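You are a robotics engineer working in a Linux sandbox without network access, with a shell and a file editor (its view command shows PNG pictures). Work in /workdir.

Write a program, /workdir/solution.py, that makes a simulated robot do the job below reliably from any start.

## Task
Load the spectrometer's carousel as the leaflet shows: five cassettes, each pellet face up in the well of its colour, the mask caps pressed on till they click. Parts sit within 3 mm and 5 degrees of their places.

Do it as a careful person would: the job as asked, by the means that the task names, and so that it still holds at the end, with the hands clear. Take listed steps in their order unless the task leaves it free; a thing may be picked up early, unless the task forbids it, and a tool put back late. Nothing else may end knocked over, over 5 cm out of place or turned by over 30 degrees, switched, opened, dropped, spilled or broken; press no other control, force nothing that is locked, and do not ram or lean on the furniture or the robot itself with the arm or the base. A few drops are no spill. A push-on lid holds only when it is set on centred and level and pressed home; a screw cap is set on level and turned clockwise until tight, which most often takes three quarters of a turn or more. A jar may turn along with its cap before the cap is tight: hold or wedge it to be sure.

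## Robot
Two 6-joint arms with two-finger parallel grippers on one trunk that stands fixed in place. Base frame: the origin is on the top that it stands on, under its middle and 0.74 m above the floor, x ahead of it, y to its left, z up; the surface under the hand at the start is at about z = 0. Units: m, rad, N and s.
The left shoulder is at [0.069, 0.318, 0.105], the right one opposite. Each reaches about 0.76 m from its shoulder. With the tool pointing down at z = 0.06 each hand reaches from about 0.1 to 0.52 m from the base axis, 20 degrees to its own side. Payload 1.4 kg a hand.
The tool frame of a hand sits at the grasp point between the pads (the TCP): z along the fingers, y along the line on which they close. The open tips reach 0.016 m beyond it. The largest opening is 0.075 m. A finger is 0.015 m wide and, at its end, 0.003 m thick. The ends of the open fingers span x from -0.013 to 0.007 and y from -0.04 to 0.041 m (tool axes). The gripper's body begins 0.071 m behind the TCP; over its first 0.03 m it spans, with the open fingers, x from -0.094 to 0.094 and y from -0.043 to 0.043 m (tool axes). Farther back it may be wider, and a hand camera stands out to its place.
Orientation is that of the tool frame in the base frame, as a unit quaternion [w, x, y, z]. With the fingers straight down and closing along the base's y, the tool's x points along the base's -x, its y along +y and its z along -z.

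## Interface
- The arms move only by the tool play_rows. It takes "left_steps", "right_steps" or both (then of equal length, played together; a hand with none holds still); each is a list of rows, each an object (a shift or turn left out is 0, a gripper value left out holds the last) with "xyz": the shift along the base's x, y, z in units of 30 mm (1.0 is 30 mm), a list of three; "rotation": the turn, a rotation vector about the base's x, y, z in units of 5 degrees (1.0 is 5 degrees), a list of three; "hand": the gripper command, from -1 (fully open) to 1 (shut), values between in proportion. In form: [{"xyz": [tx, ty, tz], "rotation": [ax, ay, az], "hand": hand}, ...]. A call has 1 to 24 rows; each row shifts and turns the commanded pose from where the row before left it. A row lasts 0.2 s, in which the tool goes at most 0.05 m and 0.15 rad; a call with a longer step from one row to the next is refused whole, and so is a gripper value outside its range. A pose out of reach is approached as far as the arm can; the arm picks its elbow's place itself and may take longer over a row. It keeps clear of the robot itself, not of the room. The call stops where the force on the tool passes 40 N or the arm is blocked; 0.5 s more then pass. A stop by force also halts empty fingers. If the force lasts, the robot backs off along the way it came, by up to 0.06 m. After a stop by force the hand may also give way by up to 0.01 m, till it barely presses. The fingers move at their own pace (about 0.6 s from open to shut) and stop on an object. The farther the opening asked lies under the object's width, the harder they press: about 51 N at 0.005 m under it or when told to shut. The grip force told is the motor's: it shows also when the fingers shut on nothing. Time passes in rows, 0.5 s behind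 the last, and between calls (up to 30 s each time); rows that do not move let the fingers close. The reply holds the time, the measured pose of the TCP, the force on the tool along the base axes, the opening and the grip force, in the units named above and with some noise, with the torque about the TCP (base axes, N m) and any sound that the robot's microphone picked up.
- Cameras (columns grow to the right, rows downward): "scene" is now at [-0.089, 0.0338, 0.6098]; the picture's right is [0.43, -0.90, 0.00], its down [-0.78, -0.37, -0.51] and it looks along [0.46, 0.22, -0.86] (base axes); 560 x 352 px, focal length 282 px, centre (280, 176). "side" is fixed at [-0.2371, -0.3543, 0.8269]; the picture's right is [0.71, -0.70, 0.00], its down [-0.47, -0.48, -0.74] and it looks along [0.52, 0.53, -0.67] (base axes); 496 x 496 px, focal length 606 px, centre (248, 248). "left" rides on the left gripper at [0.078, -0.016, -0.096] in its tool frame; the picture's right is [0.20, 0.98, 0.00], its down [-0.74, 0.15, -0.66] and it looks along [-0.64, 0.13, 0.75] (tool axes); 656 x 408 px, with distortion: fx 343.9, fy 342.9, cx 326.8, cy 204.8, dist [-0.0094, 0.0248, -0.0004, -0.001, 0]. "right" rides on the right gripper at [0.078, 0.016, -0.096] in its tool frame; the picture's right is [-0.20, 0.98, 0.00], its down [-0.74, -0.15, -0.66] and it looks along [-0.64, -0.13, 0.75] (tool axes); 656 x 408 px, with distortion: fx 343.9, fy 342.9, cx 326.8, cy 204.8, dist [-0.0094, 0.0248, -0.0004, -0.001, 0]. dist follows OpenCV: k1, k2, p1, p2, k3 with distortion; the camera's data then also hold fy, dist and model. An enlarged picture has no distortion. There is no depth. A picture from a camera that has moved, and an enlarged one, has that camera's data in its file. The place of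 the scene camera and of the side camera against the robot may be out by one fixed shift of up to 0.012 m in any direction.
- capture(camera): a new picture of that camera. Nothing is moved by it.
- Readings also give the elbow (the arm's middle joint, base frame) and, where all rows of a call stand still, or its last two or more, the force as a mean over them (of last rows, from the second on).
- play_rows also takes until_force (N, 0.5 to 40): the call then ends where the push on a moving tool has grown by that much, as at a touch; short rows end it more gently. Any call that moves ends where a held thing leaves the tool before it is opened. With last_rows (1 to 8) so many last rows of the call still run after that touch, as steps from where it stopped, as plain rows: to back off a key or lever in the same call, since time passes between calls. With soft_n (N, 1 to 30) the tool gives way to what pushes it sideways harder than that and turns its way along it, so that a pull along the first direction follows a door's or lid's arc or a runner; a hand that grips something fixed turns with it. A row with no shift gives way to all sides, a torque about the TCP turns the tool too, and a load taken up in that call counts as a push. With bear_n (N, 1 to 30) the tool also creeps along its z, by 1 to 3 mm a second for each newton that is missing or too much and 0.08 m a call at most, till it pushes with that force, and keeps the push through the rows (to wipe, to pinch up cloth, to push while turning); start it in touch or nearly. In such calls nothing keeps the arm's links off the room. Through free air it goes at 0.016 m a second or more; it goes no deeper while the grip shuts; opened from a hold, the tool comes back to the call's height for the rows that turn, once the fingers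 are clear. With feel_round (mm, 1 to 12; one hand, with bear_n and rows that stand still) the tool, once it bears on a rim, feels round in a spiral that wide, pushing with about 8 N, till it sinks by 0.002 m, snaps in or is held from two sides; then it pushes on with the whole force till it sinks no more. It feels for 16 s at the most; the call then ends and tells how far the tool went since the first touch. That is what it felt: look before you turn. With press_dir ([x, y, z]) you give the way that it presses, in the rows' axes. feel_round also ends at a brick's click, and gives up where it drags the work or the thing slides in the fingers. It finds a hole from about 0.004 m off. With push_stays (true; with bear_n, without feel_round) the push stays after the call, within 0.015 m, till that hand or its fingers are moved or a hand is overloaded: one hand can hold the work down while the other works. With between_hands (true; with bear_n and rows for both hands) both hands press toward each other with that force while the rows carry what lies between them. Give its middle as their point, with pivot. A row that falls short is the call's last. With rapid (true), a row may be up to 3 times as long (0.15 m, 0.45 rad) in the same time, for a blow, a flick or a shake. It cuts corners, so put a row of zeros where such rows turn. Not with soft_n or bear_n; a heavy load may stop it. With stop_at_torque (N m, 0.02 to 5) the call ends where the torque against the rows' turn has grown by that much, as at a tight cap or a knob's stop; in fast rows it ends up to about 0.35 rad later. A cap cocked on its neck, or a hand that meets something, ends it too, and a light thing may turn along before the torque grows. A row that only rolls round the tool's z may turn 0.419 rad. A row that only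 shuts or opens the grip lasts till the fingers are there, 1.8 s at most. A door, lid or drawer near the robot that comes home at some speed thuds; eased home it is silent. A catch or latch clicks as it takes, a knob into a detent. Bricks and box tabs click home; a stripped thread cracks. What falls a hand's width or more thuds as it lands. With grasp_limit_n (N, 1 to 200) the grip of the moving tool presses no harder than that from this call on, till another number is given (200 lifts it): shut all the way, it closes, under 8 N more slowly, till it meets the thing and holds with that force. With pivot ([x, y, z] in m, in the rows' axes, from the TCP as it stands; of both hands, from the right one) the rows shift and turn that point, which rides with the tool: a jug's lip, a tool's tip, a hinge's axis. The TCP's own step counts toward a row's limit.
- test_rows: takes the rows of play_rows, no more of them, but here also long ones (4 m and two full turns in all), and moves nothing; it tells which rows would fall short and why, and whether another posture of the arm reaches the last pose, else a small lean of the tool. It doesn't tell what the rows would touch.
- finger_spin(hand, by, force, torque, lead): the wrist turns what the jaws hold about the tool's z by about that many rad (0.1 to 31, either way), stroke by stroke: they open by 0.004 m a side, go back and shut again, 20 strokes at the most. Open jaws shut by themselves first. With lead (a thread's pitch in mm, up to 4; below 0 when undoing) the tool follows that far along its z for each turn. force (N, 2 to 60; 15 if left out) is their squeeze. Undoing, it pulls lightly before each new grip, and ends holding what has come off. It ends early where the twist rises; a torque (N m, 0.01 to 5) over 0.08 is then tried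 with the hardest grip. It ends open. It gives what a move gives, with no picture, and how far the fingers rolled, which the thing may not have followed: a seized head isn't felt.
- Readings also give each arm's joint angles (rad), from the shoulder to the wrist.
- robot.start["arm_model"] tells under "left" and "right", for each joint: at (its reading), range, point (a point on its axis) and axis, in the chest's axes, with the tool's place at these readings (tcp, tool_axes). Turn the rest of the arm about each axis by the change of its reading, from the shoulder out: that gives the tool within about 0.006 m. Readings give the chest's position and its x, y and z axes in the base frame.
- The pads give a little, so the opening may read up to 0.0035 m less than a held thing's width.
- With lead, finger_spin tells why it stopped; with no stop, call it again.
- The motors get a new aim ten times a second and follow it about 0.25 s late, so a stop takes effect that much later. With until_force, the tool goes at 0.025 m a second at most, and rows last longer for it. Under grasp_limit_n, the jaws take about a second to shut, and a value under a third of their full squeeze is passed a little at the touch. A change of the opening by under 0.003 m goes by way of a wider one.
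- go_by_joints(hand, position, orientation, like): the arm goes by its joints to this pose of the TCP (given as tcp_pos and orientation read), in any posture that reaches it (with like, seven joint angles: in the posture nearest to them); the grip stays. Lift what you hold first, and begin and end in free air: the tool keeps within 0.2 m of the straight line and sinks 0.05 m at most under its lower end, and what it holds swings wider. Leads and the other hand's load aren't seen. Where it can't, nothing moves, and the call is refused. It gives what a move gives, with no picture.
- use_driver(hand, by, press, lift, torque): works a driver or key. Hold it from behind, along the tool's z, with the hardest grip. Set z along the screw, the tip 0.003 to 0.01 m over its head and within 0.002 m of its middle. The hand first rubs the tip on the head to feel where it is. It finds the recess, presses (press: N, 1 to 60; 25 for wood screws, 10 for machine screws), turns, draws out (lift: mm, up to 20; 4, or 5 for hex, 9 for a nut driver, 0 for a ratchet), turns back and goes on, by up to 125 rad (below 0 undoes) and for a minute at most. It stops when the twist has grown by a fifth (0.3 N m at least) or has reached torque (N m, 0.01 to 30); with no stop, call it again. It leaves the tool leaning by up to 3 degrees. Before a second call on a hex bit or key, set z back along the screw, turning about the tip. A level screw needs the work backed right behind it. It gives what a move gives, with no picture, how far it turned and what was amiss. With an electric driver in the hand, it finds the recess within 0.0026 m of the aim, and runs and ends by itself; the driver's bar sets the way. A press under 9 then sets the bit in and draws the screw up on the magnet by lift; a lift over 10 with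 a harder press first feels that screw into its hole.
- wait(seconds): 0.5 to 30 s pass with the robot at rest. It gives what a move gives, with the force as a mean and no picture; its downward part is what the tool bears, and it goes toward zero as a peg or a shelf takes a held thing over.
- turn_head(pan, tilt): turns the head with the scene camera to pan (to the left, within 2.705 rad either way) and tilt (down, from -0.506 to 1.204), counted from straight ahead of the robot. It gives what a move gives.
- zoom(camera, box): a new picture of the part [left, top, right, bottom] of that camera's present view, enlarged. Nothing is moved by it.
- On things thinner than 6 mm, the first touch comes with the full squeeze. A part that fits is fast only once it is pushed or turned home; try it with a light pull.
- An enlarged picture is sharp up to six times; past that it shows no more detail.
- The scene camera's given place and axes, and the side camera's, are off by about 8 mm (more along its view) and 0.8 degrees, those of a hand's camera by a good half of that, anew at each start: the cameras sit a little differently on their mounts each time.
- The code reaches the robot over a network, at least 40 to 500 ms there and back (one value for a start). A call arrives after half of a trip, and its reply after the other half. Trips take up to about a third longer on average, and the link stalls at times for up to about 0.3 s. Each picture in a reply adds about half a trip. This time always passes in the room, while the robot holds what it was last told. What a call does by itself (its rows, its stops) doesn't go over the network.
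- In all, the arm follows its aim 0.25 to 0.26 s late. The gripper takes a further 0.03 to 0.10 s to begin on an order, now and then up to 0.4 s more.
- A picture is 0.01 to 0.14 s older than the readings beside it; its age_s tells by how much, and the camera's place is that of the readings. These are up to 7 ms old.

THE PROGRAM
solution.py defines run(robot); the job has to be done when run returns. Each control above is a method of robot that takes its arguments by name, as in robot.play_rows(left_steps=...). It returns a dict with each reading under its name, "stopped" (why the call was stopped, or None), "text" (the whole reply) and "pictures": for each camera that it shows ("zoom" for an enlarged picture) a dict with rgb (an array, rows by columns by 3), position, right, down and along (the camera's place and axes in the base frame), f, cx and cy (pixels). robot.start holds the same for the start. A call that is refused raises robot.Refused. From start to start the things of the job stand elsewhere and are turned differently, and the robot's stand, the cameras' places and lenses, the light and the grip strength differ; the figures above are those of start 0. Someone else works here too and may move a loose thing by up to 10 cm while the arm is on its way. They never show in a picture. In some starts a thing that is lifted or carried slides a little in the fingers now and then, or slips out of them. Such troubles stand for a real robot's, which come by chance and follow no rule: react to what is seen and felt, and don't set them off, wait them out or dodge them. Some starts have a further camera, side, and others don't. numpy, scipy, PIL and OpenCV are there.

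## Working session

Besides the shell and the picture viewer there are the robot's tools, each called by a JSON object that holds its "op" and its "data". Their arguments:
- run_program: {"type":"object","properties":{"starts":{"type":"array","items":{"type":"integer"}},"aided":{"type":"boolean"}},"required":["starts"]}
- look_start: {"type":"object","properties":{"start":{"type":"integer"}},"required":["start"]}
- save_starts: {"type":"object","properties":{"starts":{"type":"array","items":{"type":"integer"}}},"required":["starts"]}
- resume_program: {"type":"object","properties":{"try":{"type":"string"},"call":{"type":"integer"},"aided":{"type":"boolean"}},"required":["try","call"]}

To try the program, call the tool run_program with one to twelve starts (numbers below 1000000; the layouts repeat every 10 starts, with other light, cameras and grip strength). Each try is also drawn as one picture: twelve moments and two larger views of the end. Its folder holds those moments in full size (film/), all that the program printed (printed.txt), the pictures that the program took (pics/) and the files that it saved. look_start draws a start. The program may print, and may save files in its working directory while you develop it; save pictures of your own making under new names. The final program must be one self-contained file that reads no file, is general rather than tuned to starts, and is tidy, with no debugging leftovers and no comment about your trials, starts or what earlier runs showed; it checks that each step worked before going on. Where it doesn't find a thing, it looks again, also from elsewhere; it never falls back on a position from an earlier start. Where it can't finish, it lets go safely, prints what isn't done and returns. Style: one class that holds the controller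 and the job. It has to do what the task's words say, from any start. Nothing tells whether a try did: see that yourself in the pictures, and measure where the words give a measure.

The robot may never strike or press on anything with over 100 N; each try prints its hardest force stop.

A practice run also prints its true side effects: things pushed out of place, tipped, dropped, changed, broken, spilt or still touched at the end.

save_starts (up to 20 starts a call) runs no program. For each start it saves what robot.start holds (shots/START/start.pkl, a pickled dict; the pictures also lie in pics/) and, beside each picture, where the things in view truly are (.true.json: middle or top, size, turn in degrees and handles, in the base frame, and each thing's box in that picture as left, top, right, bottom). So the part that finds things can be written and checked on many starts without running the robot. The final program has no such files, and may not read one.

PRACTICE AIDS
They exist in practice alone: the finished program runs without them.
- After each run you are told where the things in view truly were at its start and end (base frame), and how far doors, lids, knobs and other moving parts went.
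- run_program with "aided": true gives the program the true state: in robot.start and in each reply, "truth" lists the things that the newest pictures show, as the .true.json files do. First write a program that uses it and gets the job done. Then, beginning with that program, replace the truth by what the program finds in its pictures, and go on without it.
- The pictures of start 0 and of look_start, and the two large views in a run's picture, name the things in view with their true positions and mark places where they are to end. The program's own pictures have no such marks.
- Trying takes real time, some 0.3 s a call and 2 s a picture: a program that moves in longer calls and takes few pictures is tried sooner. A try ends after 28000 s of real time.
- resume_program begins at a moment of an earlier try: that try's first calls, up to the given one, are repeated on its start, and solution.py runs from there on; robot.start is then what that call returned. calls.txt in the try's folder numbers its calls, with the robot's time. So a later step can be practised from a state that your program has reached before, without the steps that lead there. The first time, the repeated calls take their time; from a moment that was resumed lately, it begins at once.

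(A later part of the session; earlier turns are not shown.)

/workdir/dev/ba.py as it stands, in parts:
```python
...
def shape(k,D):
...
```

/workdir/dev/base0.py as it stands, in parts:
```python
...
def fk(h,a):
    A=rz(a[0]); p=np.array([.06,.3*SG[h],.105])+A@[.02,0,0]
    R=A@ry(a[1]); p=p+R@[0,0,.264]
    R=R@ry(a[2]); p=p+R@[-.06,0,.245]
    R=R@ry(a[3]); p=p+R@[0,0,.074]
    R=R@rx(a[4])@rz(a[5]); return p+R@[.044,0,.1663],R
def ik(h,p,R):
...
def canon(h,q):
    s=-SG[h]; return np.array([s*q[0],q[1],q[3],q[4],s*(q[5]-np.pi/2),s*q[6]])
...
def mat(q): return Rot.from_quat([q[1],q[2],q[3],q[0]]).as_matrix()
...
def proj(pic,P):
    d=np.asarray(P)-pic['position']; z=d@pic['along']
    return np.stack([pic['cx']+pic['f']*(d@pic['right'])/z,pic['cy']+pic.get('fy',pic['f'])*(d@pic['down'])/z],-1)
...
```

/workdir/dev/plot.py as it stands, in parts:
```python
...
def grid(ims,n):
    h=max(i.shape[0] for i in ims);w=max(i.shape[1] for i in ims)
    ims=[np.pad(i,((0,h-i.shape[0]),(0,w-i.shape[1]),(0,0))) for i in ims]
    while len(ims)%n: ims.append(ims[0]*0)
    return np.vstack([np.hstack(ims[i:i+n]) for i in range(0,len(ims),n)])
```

View /workdir/m.png

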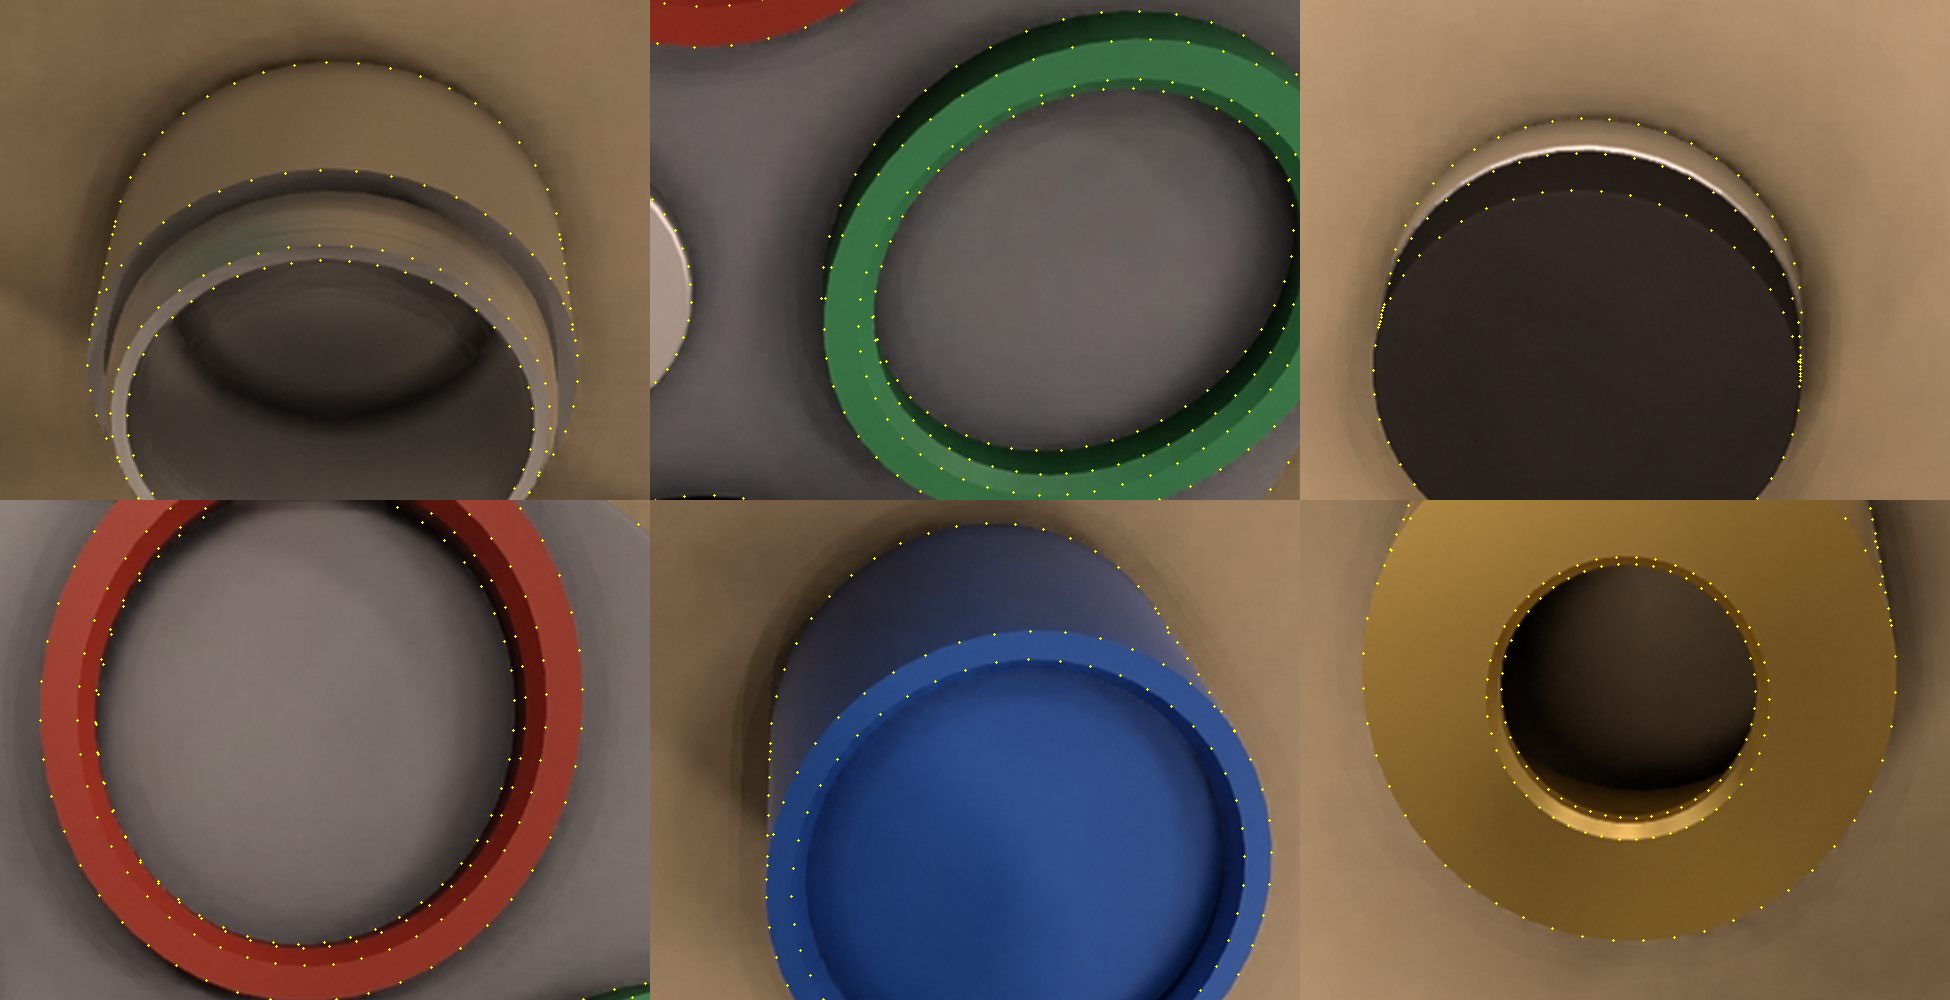

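```bash
cd /workdir/dev; cat > km.py <<'EOF'
from ba import *
import base0 as B
V,D,T=pickle.load(open('ba2.pkl','rb'))
V=[v for i,v in enumerate(V) if v.parent==i and v.far>0]
data=[]
for v in V:
    r=v.e['r']; p=np.array(r['left_tcp_pos']); R=B.mat(r['left_orientation']); a=B.ik('left',p,R); q=B.canon('left',r['left_joint angles'])
    data.append((a,R.T@(v.p0/1e3-p),R.T@v.R0,v.p/1e3,v.R,B.ik('left',*v.e['cmd']['left'])))
print(np.array([d[1]*1e3 for d in data])[:3], np.array([1e3*(d[0]-B.canon('left',v.e['r']['left_joint angles'])) for d,v in zip(data,V)]).std(0))
cp=np.mean([d[1] for d in data],0); cR=Rot.from_matrix([d[2] for d in data]).mean().as_matrix()
def grav(a):
    s2=np.sin(a[1]); s3=np.sin(a[1]+a[2]-.24); s4=np.sin(a[1]+a[2]+a[3])
    t4=.12*.9*s4; t3=t4+.252*1.6*s3; t2=t3+.264*2.9*s2
    return np.array([0,t2,t3,t4,0,0])*9.8
def model(x,a):
    p,R=B.fk('left',a+x[6:12]/200+np.r_[0,x[12:15],0,0]/1000*grav(a))
    return p+R@(cp+x[3:6]/1e3)+x[15:18]/1e3,R@Rot.from_rotvec(x[:3]/200).as_matrix()@cR
def res(x):
    o=[]
    for a,_,_,pt,Rt,_ in data:
        p,R=model(x,a); o.append(np.r_[(p-pt)*1e3,Rot.from_matrix(R@Rt.T).as_rotvec()*200])
    return np.array(o)
for name,idx in [('tool',range(6)),('tool+off',range(12)),('tool+flex',[*range(6),12,13,14]),('tool+off+flex',range(15)),('all',range(18))]:
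    idx=list(idx)
    def f(y): x=np.zeros(18); x[idx]=y; return np.r_[res(x).ravel(),y*.05]
    y=least_squares(f,np.zeros(len(idx)),loss='soft_l1').x; x=np.zeros(18); x[idx]=y
    print(name,res(x).std(0),x)
r=res(x)
for (a,_,_,_,_,c),rr in zip(data,r): print(a,rr,np.round((a-c)*1e3))
EOF
python3 km.py
```

```text
[[ 77.68 -15.99 -96.25]
 [ 77.32 -16.15 -96.48]
 [ 77.66 -16.58 -96.32]] [0.6  1.15 1.19 1.41 1.12 1.  ]
tool [2.54 7.48 3.02 4.04 3.11 0.69] [ 7.83 12.17 -7.44 -4.47 -2.35 -2.6   0.    0.    0.    0.    0.    0.    0.    0.    0.    0.    0.    0.  ]
tool+off [2.87 7.11 2.51 1.59 0.86 0.57] [ 1.16  0.39 -4.58 -7.08  2.37 -3.67 -1.04  5.09  0.87  5.8   6.88 -3.64  0.    0.    0.    0.    0.    0.  ]
tool+flex [2.69 7.19 2.61 2.49 2.4  0.58] [ 7.95  4.93 -7.27 -9.62 -2.44 -7.96  0.    0.    0.    0.    0.    0.    0.96  8.1  -4.52  0.    0.    0.  ]
tool+off+flex [3.07 7.45 1.31 1.83 0.77 0.58] [  1.04   1.33  -5.06  -8.21   2.93  -2.11  -1.66   5.55 -27.19   6.99   6.95  -3.83  -1.95  34.54 -21.82   0.     0.     0.  ]
all [0.34 0.49 0.98 1.56 0.46 0.53] [ 0.97  0.29 -2.09 -0.97 -2.28  0.52  1.52 -1.24 -0.48 11.73  7.18 -3.59  0.26  1.69 12.42 14.26  4.26 -3.82]
[ 0.01 -0.08  1.92  1.28  0.01  0.01] [-0.36 -0.41  0.03  0.05  0.87 -0.07] [ 13. -10.   6. -16.   8.   7.]
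[0.01 0.2  1.8  1.43 0.01 0.01] [-0.21 -0.32 -0.2  -0.15  0.27 -0.52] [ 10. -13.  17. -17.   9.   9.]
[ 0.01 -0.23  1.91  1.16  0.    0.01] [ 0.05  0.1  -0.72 -0.8   0.12 -0.33] [ 9. -2. -5.  6.  4.  6.]
[-0.02 -0.09  1.93  1.18  0.01 -1.22] [-0.49  0.26 -0.07 -0.64  0.08 -0.55] [ 14. -12.   8. -17.  11.  18.]
[ 0.07 -0.09  1.93  1.19  0.    1.27] [-0.47  0.45 -0.51  0.03  0.61  0.46] [ -4. -12.  12. -15.  -4.  -5.]
[ 0.59  0.15  1.77  1.22 -0.    0.01] [-0.24  0.87 -0.1   0.13  1.38  0.83] [ -6.  -1.  10. -11.  -1.  12.]
[ 0.59 -0.03  2.04  0.92  0.    0.  ] [-0.28  0.78 -0.62  0.66  0.55  0.78] [-4. -9. -7.  6.  2.  6.]
[ 0.5   0.24  1.76  0.93  0.   -0.  ] [ 0.25 -0.69 -0.92  0.86  0.24 -0.38] [  5. -19.  21. -17.   2.   5.]
[ 1.01  0.38  1.45  1.1  -0.    0.01] [ 0.79 -0.19 -0.29  2.25  1.34  0.1 ] [  2. -12.   7. -12.  -4.   2.]
[0.83 0.38 1.6  0.55 0.01 0.01] [ 0.19 -0.56  0.05  0.94  1.06 -0.03] [  9.  -7. -10.   8.  -3.  -3.]
[ 0.76  0.15  1.83  1.42 -0.01  0.05] [-0.1  -0.08 -0.68  1.55  1.5  -1.3 ] [  5. -12.  -6. -12.   4.  -5.]
[-0.93  0.18  1.79  1.17  0.01 -0.03] [-0.28 -0.58  1.78 -2.55  0.   -0.04] [  7.  -3. -13.  19.   8.   8.]
[-0.94 -0.07  2.1   1.27  0.02 -0.04] [ 0.33  0.1   1.89 -2.03  1.48  0.35] [  4.  -8. -13. -10.  11.   6.]
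[-1.22 -0.12  2.18  1.08  0.01 -0.04] [-0.1  -0.79  1.07 -3.25  0.42 -0.18] [ 15.  -5. -10.  14.   9.   2.]
[-0.81  0.17  1.81  0.87 -0.   -0.01] [ 0.4   0.    2.12 -2.61  0.28  0.67] [ -0. -11.  18.   8.  -1.  -6.]
[-0.47  0.17  1.87  1.06  0.    0.03] [-0.34  0.57  0.9  -1.48  1.03  0.37] [ -5. -10. -12. -13.   4.  -4.]
[ 0.61  0.52  1.48  1.39 -0.    0.01] [ 0.02 -0.96 -0.56  1.23  0.5  -0.61] [  3.  -5.  20. -22.  -4.   6.]
[0.61 0.11 1.91 1.02 0.   0.  ] [ 0.6  -0.02 -1.12  1.08  0.38 -0.4 ] [ 4. -7.  0.  5.  1.  4.]
[ 0.78  0.62  1.23  1.34 -0.    0.  ] [-0.49  0.47 -0.19  1.24  1.17  0.77] [ -6. -13.   5.  -2.  -3.   4.]
[ 0.02  0.3   1.68  1.46  0.01 -0.01] [ 0.09  0.49 -0.26 -0.43  0.28 -0.37] [ -1.  -4.  10. -15.  11. -11.]
[ 0.01 -0.14  1.96  1.03  0.   -0.01] [-0.08 -0.16 -0.55 -0.31  0.12 -0.13] [-6. -7. -3. 12.  3. -6.]
[ 0.02 -0.18  1.82  1.31  0.01 -0.  ] [ 0.22  0.02 -0.19 -0.27  0.55 -0.3 ] [  -3. -173.   -2.  -22.    7.   -3.]
[-0.96  0.15  1.78  1.02  0.01 -0.02] [ 0.44  0.51  2.21 -3.35  0.47  0.78] [ -12. -208.   81.  -64.    5.  -17.]
[-0.98 -0.35  2.18  1.13  0.   -0.01] [ 0.16  0.04  1.17 -2.43  0.7   0.07] [  -7. -199.   -9.   20.    3.   -7.]
```

```bash
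cd /workdir/dev; python3 - <<'EOF'
s=open('km.py').read()
s=s[:s.index("def model")]+'''
def model(x,a,c):
    p,R=B.fk('left',a+x[6:12]/200+np.r_[0,x[12:15],0,0]/1000*grav(a)+x[21:27]/1000*np.tanh((c-a)/.004))
    Rb=Rot.from_rotvec(x[18:21]/200).as_matrix(); b=np.array([.06,.3,0])
    return b+Rb@(p+R@(cp+x[3:6]/1e3)-b)+x[15:18]/1e3,Rb@R@Rot.from_rotvec(x[:3]/200).as_matrix()@cR
def res(x):
    o=[]
    for a,_,_,pt,Rt,c in data:
        p,R=model(x,a,c); o.append(np.r_[(p-pt)*1e3,Rot.from_matrix(R@Rt.T).as_rotvec()*200])
    return np.array(o)
b=[*range(12),*range(15,21)]
for name,idx in [('base+off',b),('+flex',range(21)),('+play',range(27))]:
    idx=list(idx)
    def f(y): x=np.zeros(27); x[idx]=y; return np.r_[res(x).ravel(),y*.05]
    y=least_squares(f,np.zeros(len(idx)),loss='soft_l1').x; x=np.zeros(27); x[idx]=y
    print(name,res(x).std(0),'\\n cam',x[:6],'off',x[6:12],'flex',x[12:15],'base',x[15:21],'play',x[21:])
'''
open('km.py','w').write(s)
EOF
python3 km.py
```

```text
[[ 77.68 -15.99 -96.25]
 [ 77.32 -16.15 -96.48]
 [ 77.66 -16.58 -96.32]] [0.6  1.15 1.19 1.41 1.12 1.  ]
base+off [0.35 0.54 0.55 0.56 0.75 0.51] 
 cam [ 0.83  0.27 -2.07 -0.88 -2.21 -1.98] off [ 0.8   1.07  2.2  10.91  7.89 -3.52] flex [0. 0. 0.] base [16.22  5.13 -5.25  0.93 -2.47  0.8 ] play [0. 0. 0. 0. 0. 0.]
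+flex [0.35 0.53 0.3  0.32 0.4  0.5 ] 
 cam [ 0.8   0.13 -1.97 -0.86 -2.2   0.89] off [ 0.9   0.04  0.88 11.17  8.13 -3.42] flex [ 1.04  1.35 14.98] base [16.5   5.34 -2.78  1.2  -2.52  0.9 ] play [0. 0. 0. 0. 0. 0.]
+play [0.27 0.33 0.31 0.33 0.35 0.35] 
 cam [ 0.8   0.12 -1.99 -0.63 -2.23  0.98] off [ 0.86 -0.04  0.89 11.7   8.05 -3.43] flex [ 0.97  0.78 13.42] base [16.72  5.28 -3.29  1.16 -2.59  0.86] play [-2.64  0.94 -0.38 -1.12 -0.34 -1.1 ]
```

```bash
cd /workdir
python3 -c "
import pickle,sys,json,glob
sys.path.insert(0,'/workdir/dev')
from plot import *
from base0 import *
xs=np.arange(1.05,-.35,-.003); ys=np.arange(1.05,-.85,-.003); Y,Xg=np.meshgrid(ys,xs); P=np.dstack([Xg,Y,0*Y])
ims=[]
for s in range(10):
    out=np.zeros(Y.shape+(3,),np.uint8)
    for ss,cam in [(s,'side'),(s+10,'scene'),(s,'scene')]:
        pic=pickle.load(open(f'shots/{ss}/start.pkl','rb'))['pictures'][cam]
        u=proj(pic,P).astype(np.float32); im=cv2.remap(pic['rgb'][:,:,::-1],u[...,0],u[...,1],cv2.INTER_LINEAR); m=(u[...,0]>0)&(u[...,1]>0)&(u[...,0]<pic['rgb'].shape[1]-1)&(u[...,1]<pic['rgb'].shape[0]-1)&((P-pic['position'])@pic['along']>0)
        out[m]=im[m]
    f=lambda x,y:(int((1.05-y)/.003),int((1.05-x)/.003))
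    for y in(.3,-.3):
        for r in(.45,.7): cv2.circle(out,f(.06,y),int(r/.003),(0,255,255),1)
    for t in json.load(open(f'shots/{s}/pics/000_side.true.json'))['things']: cv2.circle(out,f(*t['centre'][:2]),3,(255,0,255),-1)
    cv2.putText(out,str(s),(5,25),0,0.9,(0,255,255),2); ims.append(out)
cv2.imwrite('m.png',grid(ims,3))
"
```

```text
(no output)
```

View /workdir/m.png

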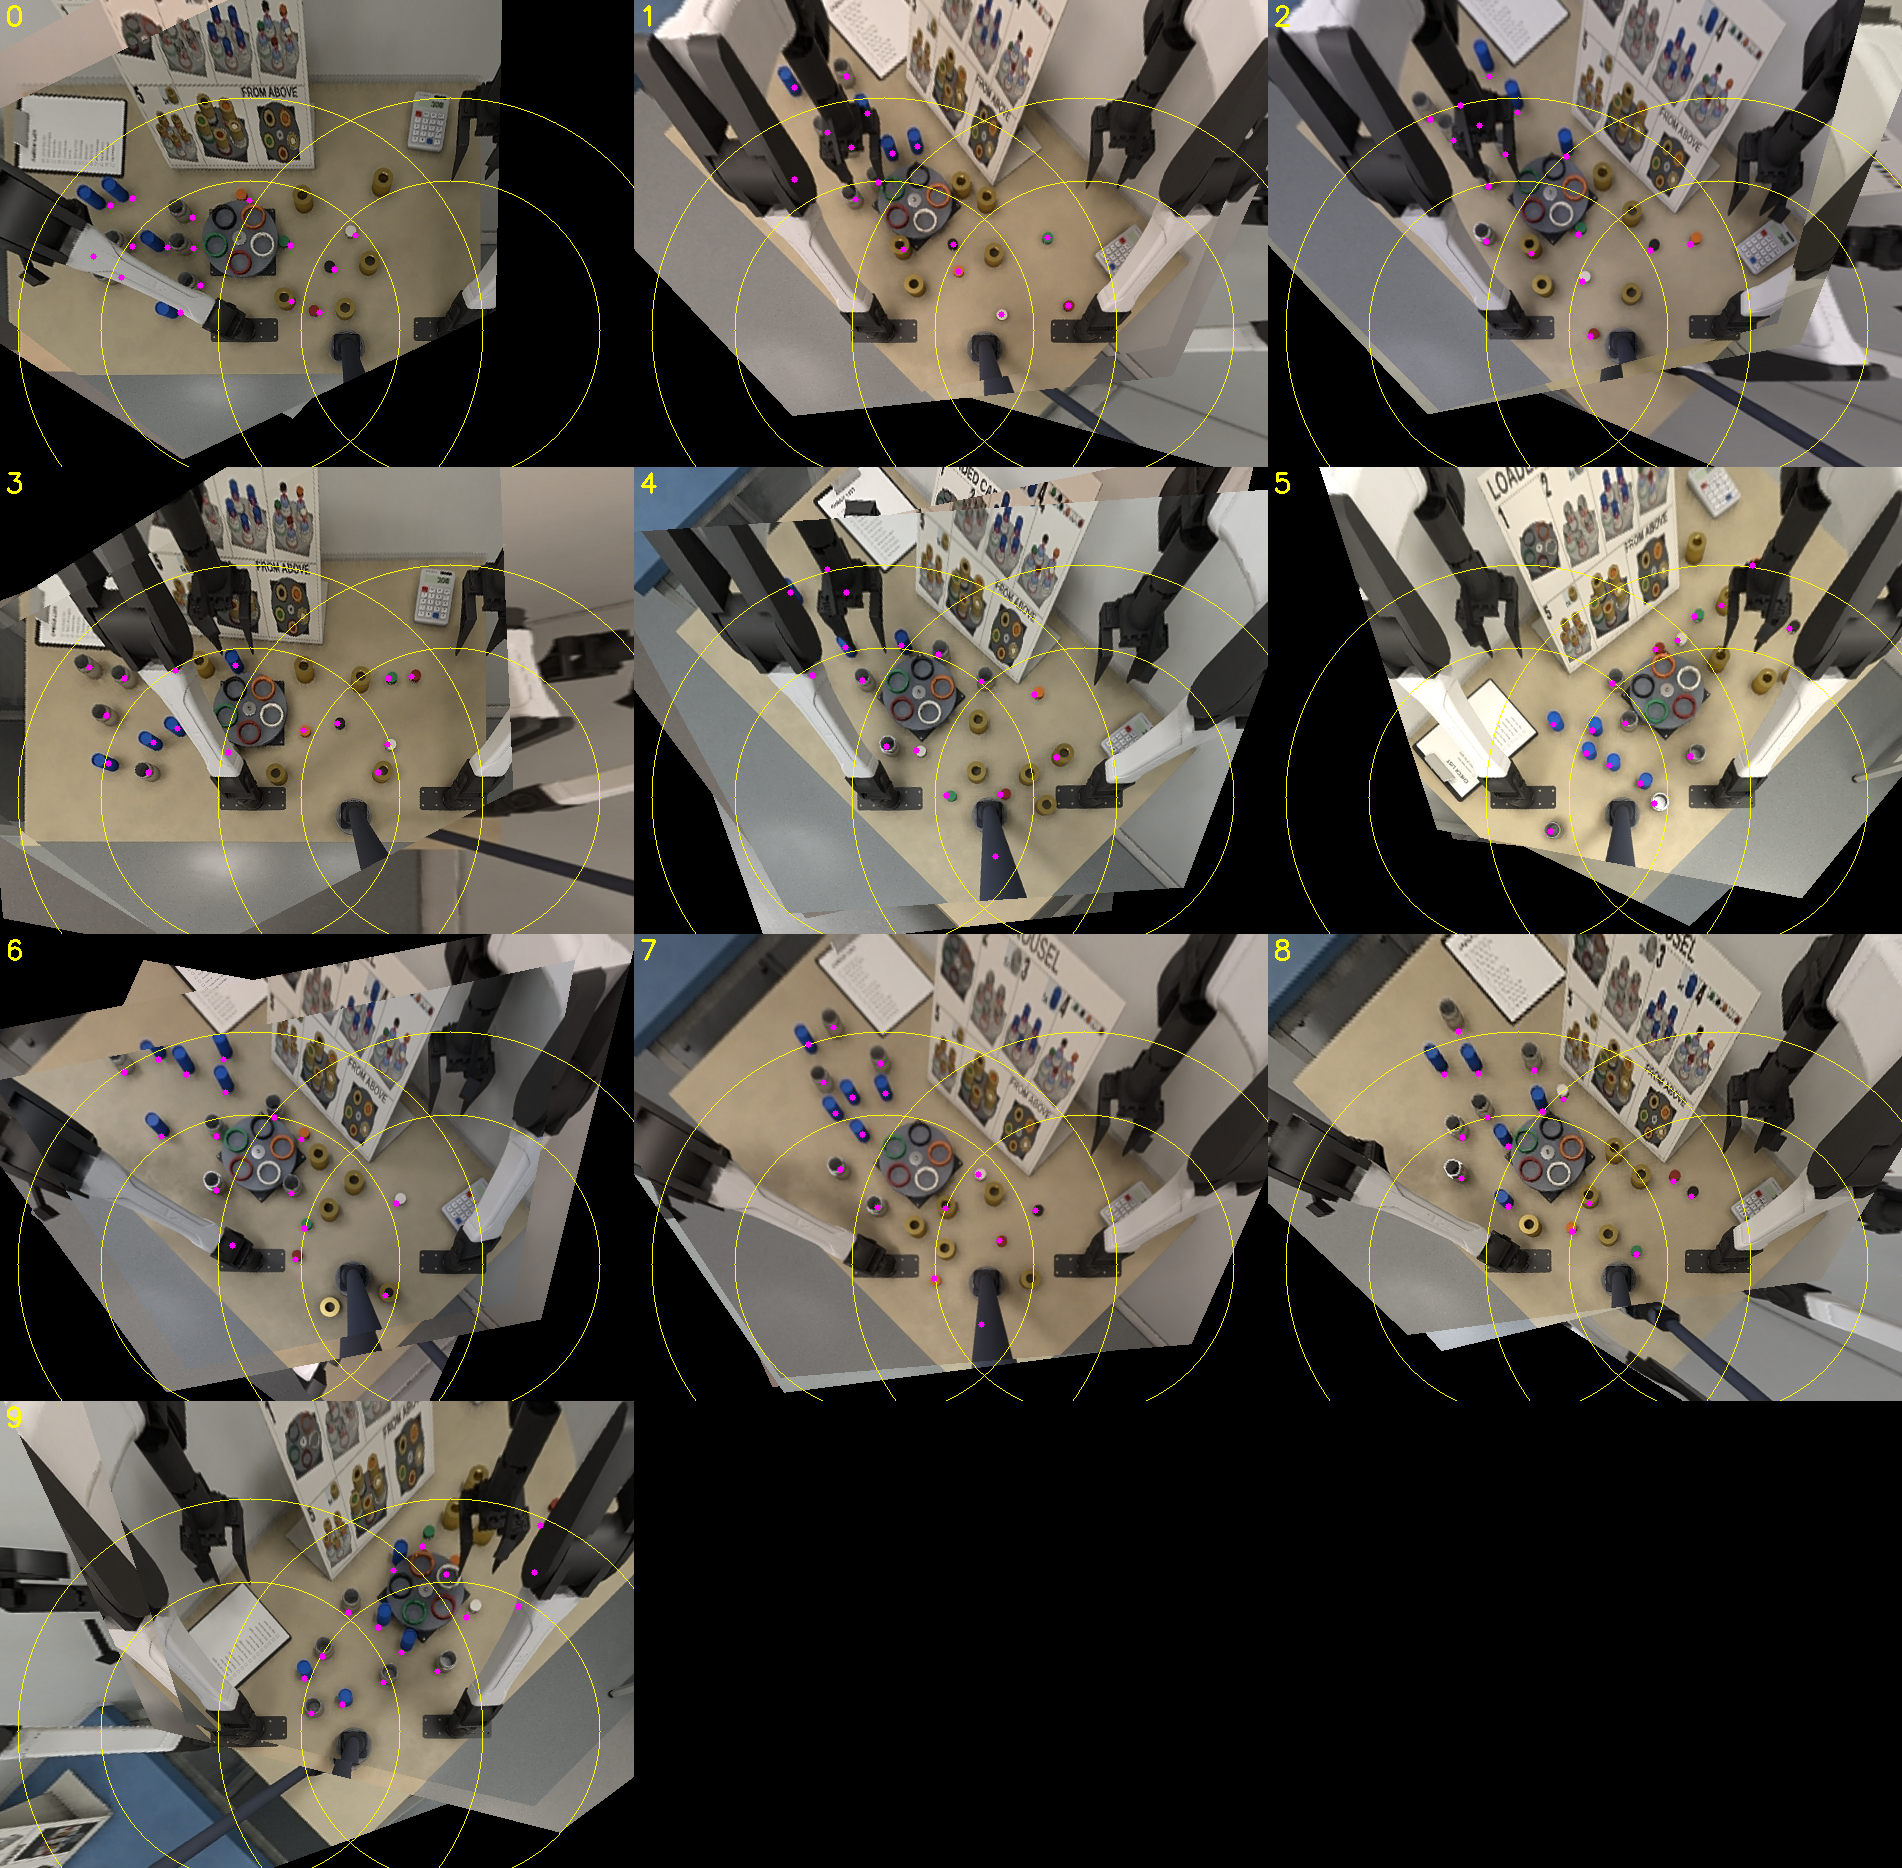

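```bash
cd /workdir/dev; cat > tq.py <<'EOF'
import pickle,numpy as np
from base0 import *
np.set_printoptions(precision=2,suppress=True,linewidth=180)
L=pickle.load(open('/workdir/runs/004_start0/log.pkl','rb'))+pickle.load(open('/workdir/runs/006_start0/log.pkl','rb'))[:14:2]
def jac(h,a):
    p,R=fk(h,a); J=np.zeros((6,6))
    for j in range(6):
        b=a.copy(); b[j]+=1e-5; p2,R2=fk(h,b); J[:3,j]=(p2-p)/1e-5; J[3:,j]=Rot.from_matrix(R2@R.T).as_rotvec()/1e-5
    return J
E=[];Tq=[];A=[]
for e in L:
    r=e['r']; q=canon('left',r['left_joint angles']); c=ik('left',*e['cmd']['left'])
    if abs(c-q).max()>.05: continue
    E.append(c-q); Tq.append(jac('left',q).T@np.r_[r['left_ft_force'],r['left_torque']]); A.append((fk('left',q)[0]-r['left_tcp_pos'])*1e3)
E=np.array(E);Tq=np.array(Tq); print(np.mean(A,0),np.std(A,0))
for j in range(6):
    k,b=np.polyfit(E[:,j],Tq[:,j],1); print(j,k,b,(Tq[:,j]-k*E[:,j]-b).std(), Tq[:,j].std())
print(np.c_[E*1e3,Tq])
EOF
python3 tq.py
```

```text
[-0.07 -0.05 -0.03] [0.19 0.21 0.19]
0 -19.454210652013717 0.03748009596542733 0.21268894014969794 0.25142883170906866
1 19.84343273946271 -0.10085406325051413 0.5089095749085095 0.5162933722723547
2 -62.18750894347796 0.5756533675117248 0.4487767215066056 0.8326260664236841
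3 9.651441070572025 0.5652006703925078 0.3451973848225721 0.36374363839864415
4 3.4737631942506706 -0.01885399742345767 0.1579519862397407 0.15910671397251416
5 -10.006662477188511 0.003170889670435688 0.06001118046581823 0.09310587149202064
[[-14.    10.35  -6.35  15.59 -10.8  -10.     0.37   0.06   0.51   0.35  -0.23   0.09]
 [-10.    11.46 -16.64  15.77  -8.8  -10.     0.07   0.37   1.54   0.7    0.     0.07]
 [ -9.     0.1    6.3   -7.81  -3.8   -5.     0.18  -0.37  -0.19   0.29  -0.12   0.07]
 [-13.66  12.82  -7.94  17.78 -10.26 -16.49   0.02  -0.01   0.84   0.7   -0.05   0.2 ]
 [  3.12  12.93 -11.89  13.82   2.5    5.75  -0.27   0.16   0.85   0.58   0.3   -0.21]
 [  6.64   2.6  -11.37  12.36   2.2  -11.36  -0.28   0.78   2.19   1.23   0.14   0.01]
 [  5.48   8.64   6.95  -6.    -0.1   -6.49  -0.11  -0.37  -0.02   0.36   0.04   0.03]
 [ -5.75  19.06 -21.67  17.22  -1.73  -6.56   0.72   0.46   1.43   0.94  -0.35   0.17]
 [ -2.12  11.73  -7.54  11.41   5.56  -0.36  -0.28   0.57   1.55   1.05   0.11  -0.01]
 [ -9.1    7.84   8.8   -5.97   5.31   2.77   0.34  -1.38  -1.05  -0.23  -0.14   0.01]
 [ -4.52  10.8    8.05   9.25  -5.07   6.87   0.11  -0.17   0.66   0.62  -0.02  -0.05]
 [ -7.15   5.63  12.11 -17.15  -8.8   -8.15   0.35  -0.25   0.26   0.54  -0.16   0.13]
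 [ -3.04   8.46  10.87  11.07  -9.05  -5.17  -0.08  -0.32  -0.13   0.24   0.1    0.06]
 [-14.81   5.13   9.89 -13.43  -8.8   -1.81   0.31  -0.24  -0.16   0.3   -0.16   0.03]
 [  0.07  13.06 -21.31  -5.15   1.45   6.34   0.14   0.8    1.87   1.18  -0.03  -0.04]
 [  4.23  11.29  11.15  14.15  -4.8    3.23  -0.08  -0.55  -0.26   0.19   0.11  -0.02]
 [ -2.72   3.68 -19.13  20.05   3.2   -7.     0.16   0.61   1.66   0.96  -0.09   0.11]
 [ -2.72   6.75  -1.46  -6.7    0.2   -5.     0.31   0.17   0.96   0.75  -0.23   0.1 ]
 [  6.39  13.24  -5.09   3.44   3.2   -5.    -0.08   0.63   1.47   1.07   0.04  -0.02]
 [  1.87   4.28  -9.83  14.14 -10.8   12.    -0.13   0.45   1.4    0.62   0.24  -0.14]
 [  6.87   5.67   3.93 -13.01  -3.8    5.     0.26   0.15   0.56   0.41  -0.12   0.06]]
```

```bash
cd /workdir; ls; ls dev runs; cat dev/base0.py
```

```text
dev
m.png
pics
runs
s.png
shots
solution.py
start0
dev:
ba.pkl
ba.py
ba1.py
ba2.pkl
ba2.py
ba2i.pkl
ba3.py
base0.py
e1.py
e2.py
e3.py
kin.py
km.py
plot.py
tq.py

runs:
002_start0
003_start0
004_start0
005_start0
006_start0
import numpy as np, cv2, pickle
from scipy.spatial.transform import Rotation as Rot
def rx(a): c,s=np.cos(a),np.sin(a); return np.array([[1,0,0],[0,c,-s],[0,s,c]])
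def ry(a): c,s=np.cos(a),np.sin(a); return np.array([[c,0,s],[0,1,0],[-s,0,c]])
def rz(a): c,s=np.cos(a),np.sin(a); return np.array([[c,-s,0],[s,c,0],[0,0,1]])
SG={'left':1,'right':-1}
LO=np.array([-2.58,-1.536,0.035,-1.536,-1.536,-2.059]);HI=np.array([2.58,2.059,3.054,1.536,1.536,2.059])
def fk(h,a):
    A=rz(a[0]); p=np.array([.06,.3*SG[h],.105])+A@[.02,0,0]
    R=A@ry(a[1]); p=p+R@[0,0,.264]
    R=R@ry(a[2]); p=p+R@[-.06,0,.245]
    R=R@ry(a[3]); p=p+R@[0,0,.074]
    R=R@rx(a[4])@rz(a[5]); return p+R@[.044,0,.1663],R
def ik(h,p,R):
    W=p-R@[.044,0,.1663]-[.06,.3*SG[h],.105]
    az=np.arctan2(W[1],W[0]); M=rz(-az)@R
    g=-np.arcsin(np.clip(M[1,2],-1,1)); pit=np.arctan2(M[0,2],M[2,2])%(2*np.pi); roll=np.arctan2(M[1,0],M[1,1])
    if pit>5: pit-=2*np.pi
    r=np.hypot(W[0],W[1])-.02-.074*np.sin(pit); z=W[2]-.074*np.cos(pit)
    L1,L2=.264,np.hypot(.06,.245); c=(r*r+z*z-L1*L1-L2*L2)/(2*L1*L2)
    if abs(c)>1: return None
    b=np.arccos(c); q2=np.arctan2(r,z)-np.arctan2(L2*np.sin(b),L1+L2*c); q3=b+np.arctan2(.06,.245)
    a=np.array([az,q2,q3,pit-q2-q3,g,roll])
    return a if (a>=LO).all() and (a<=HI).all() else None
def canon(h,q):
    s=-SG[h]; return np.array([s*q[0],q[1],q[3],q[4],s*(q[5]-np.pi/2),s*q[6]])
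def uncanon(h,a):
    s=-SG[h]; return [float(v) for v in (s*a[0],a[1],0,a[2],a[3],s*a[4]+np.pi/2,s*a[5])]
def quat(R): x,y,z,w=Rot.from_matrix(R).as_quat(); return [float(w),float(x),float(y),float(z)]
def mat(q): return Rot.from_quat([q[1],q[2],q[3],q[0]]).as_matrix()
class X:
    def __init__(s,robot):
        s.robot=robot; s.r=robot.start; s.log=[]
        s.cmd={h:s.pose(h) for h in SG}
    def pose(s,h): return np.array(s.r[h+'_tcp_pos']),mat(s.r[h+'_orientation'])
    def q(s,h): return canon(h,s.r[h+'_joint angles'])
    def rows(s,h,poses,hand=None,**kw):
        rows=[]; p0,R0=s.cmd[h]
        for p,R in poses:
            row={'xyz':((p-p0)/.03).tolist(),'rotation':(Rot.from_matrix(R@R0.T).as_rotvec()/np.radians(5)).tolist()}
            if hand is not None: row['hand']=hand
            rows.append(row); p0,R0=p,R
        for i in range(0,len(rows),24):
            s.r=s.robot.play_rows(**{h+'_steps':rows[i:i+24]},**kw)
            if s.r['stopped']: print('STOP',s.r['stopped']); break
        s.cmd[h]=(p0,R0)
        for l in s.r['text'].split('\n'):
            if 'joints allow' not in l and (':' not in l or not any(l.startswith(k) for k in ['clock','left_','right_','chest','head pan'])): print('  |',l)
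    def line(s,h,p,R=None,step=.03,hand=None,**kw):
        p0,R0=s.cmd[h]; R=R0 if R is None else R; p=np.array(p,float)
        w=Rot.from_matrix(R@R0.T).as_rotvec()
        n=int(max(1,np.ceil(np.linalg.norm(p-p0)/step),np.ceil(np.linalg.norm(w)/.12)))
        s.rows(h,[(p0+(p-p0)*t,Rot.from_rotvec(w*t).as_matrix()@R0) for t in np.arange(1,n+1)/n],hand,**kw)
    def joints(s,h,a,hand=None):
        a0=ik(h,*s.cmd[h]); a0=s.q(h) if a0 is None else a0
        n=1
        while True:
            P=[fk(h,a0+(a-a0)*t) for t in np.arange(n+1)/n]
            if all(np.linalg.norm(u[0]-v[0])<.04 and Rot.from_matrix(u[1]@v[1].T).magnitude()<.13 for u,v in zip(P,P[1:])): break
            n+=1
        s.rows(h,P[1:],hand)
    def err(s,h):
        p,R=s.pose(h); return np.round((p-s.cmd[h][0])*1e3,1),np.round(np.degrees(Rot.from_matrix(R@s.cmd[h][1].T).as_rotvec()),2)
    def shot(s,cam,box=None,tag=''):
        r=s.robot.zoom(camera=cam,box=[int(b) for b in box]) if box is not None else s.robot.capture(camera=cam)
        pic=dict(r['pictures']['zoom' if box is not None else cam])
        s.log.append(dict(tag=tag,cam=cam,pic=pic,r={k:v for k,v in s.r.items() if k not in('pictures','text')},truth=r.get('truth'),cmd=dict(s.cmd)))
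        return pic
    def save(s):
        pickle.dump(s.log,open('log.pkl','wb'))
def proj(pic,P):
    d=np.asarray(P)-pic['position']; z=d@pic['along']
    return np.stack([pic['cx']+pic['f']*(d@pic['right'])/z,pic['cy']+pic.get('fy',pic['f'])*(d@pic['down'])/z],-1)
def tool(az,tilt,roll=0): return rz(az)@ry(np.pi-tilt)@rz(roll)
CAM={'left':np.array([.078,-.016,-.096]),'right':np.array([.078,.016,-.096])}
def hop(x,h,a,lift=.2):
    up=ik(h,*x.cmd[h]); up=x.q(h) if up is None else up; up[1]-=lift; x.joints(h,up)
    up=a.copy(); up[1]-=lift; x.joints(h,up)
    x.joints(h,a)
```

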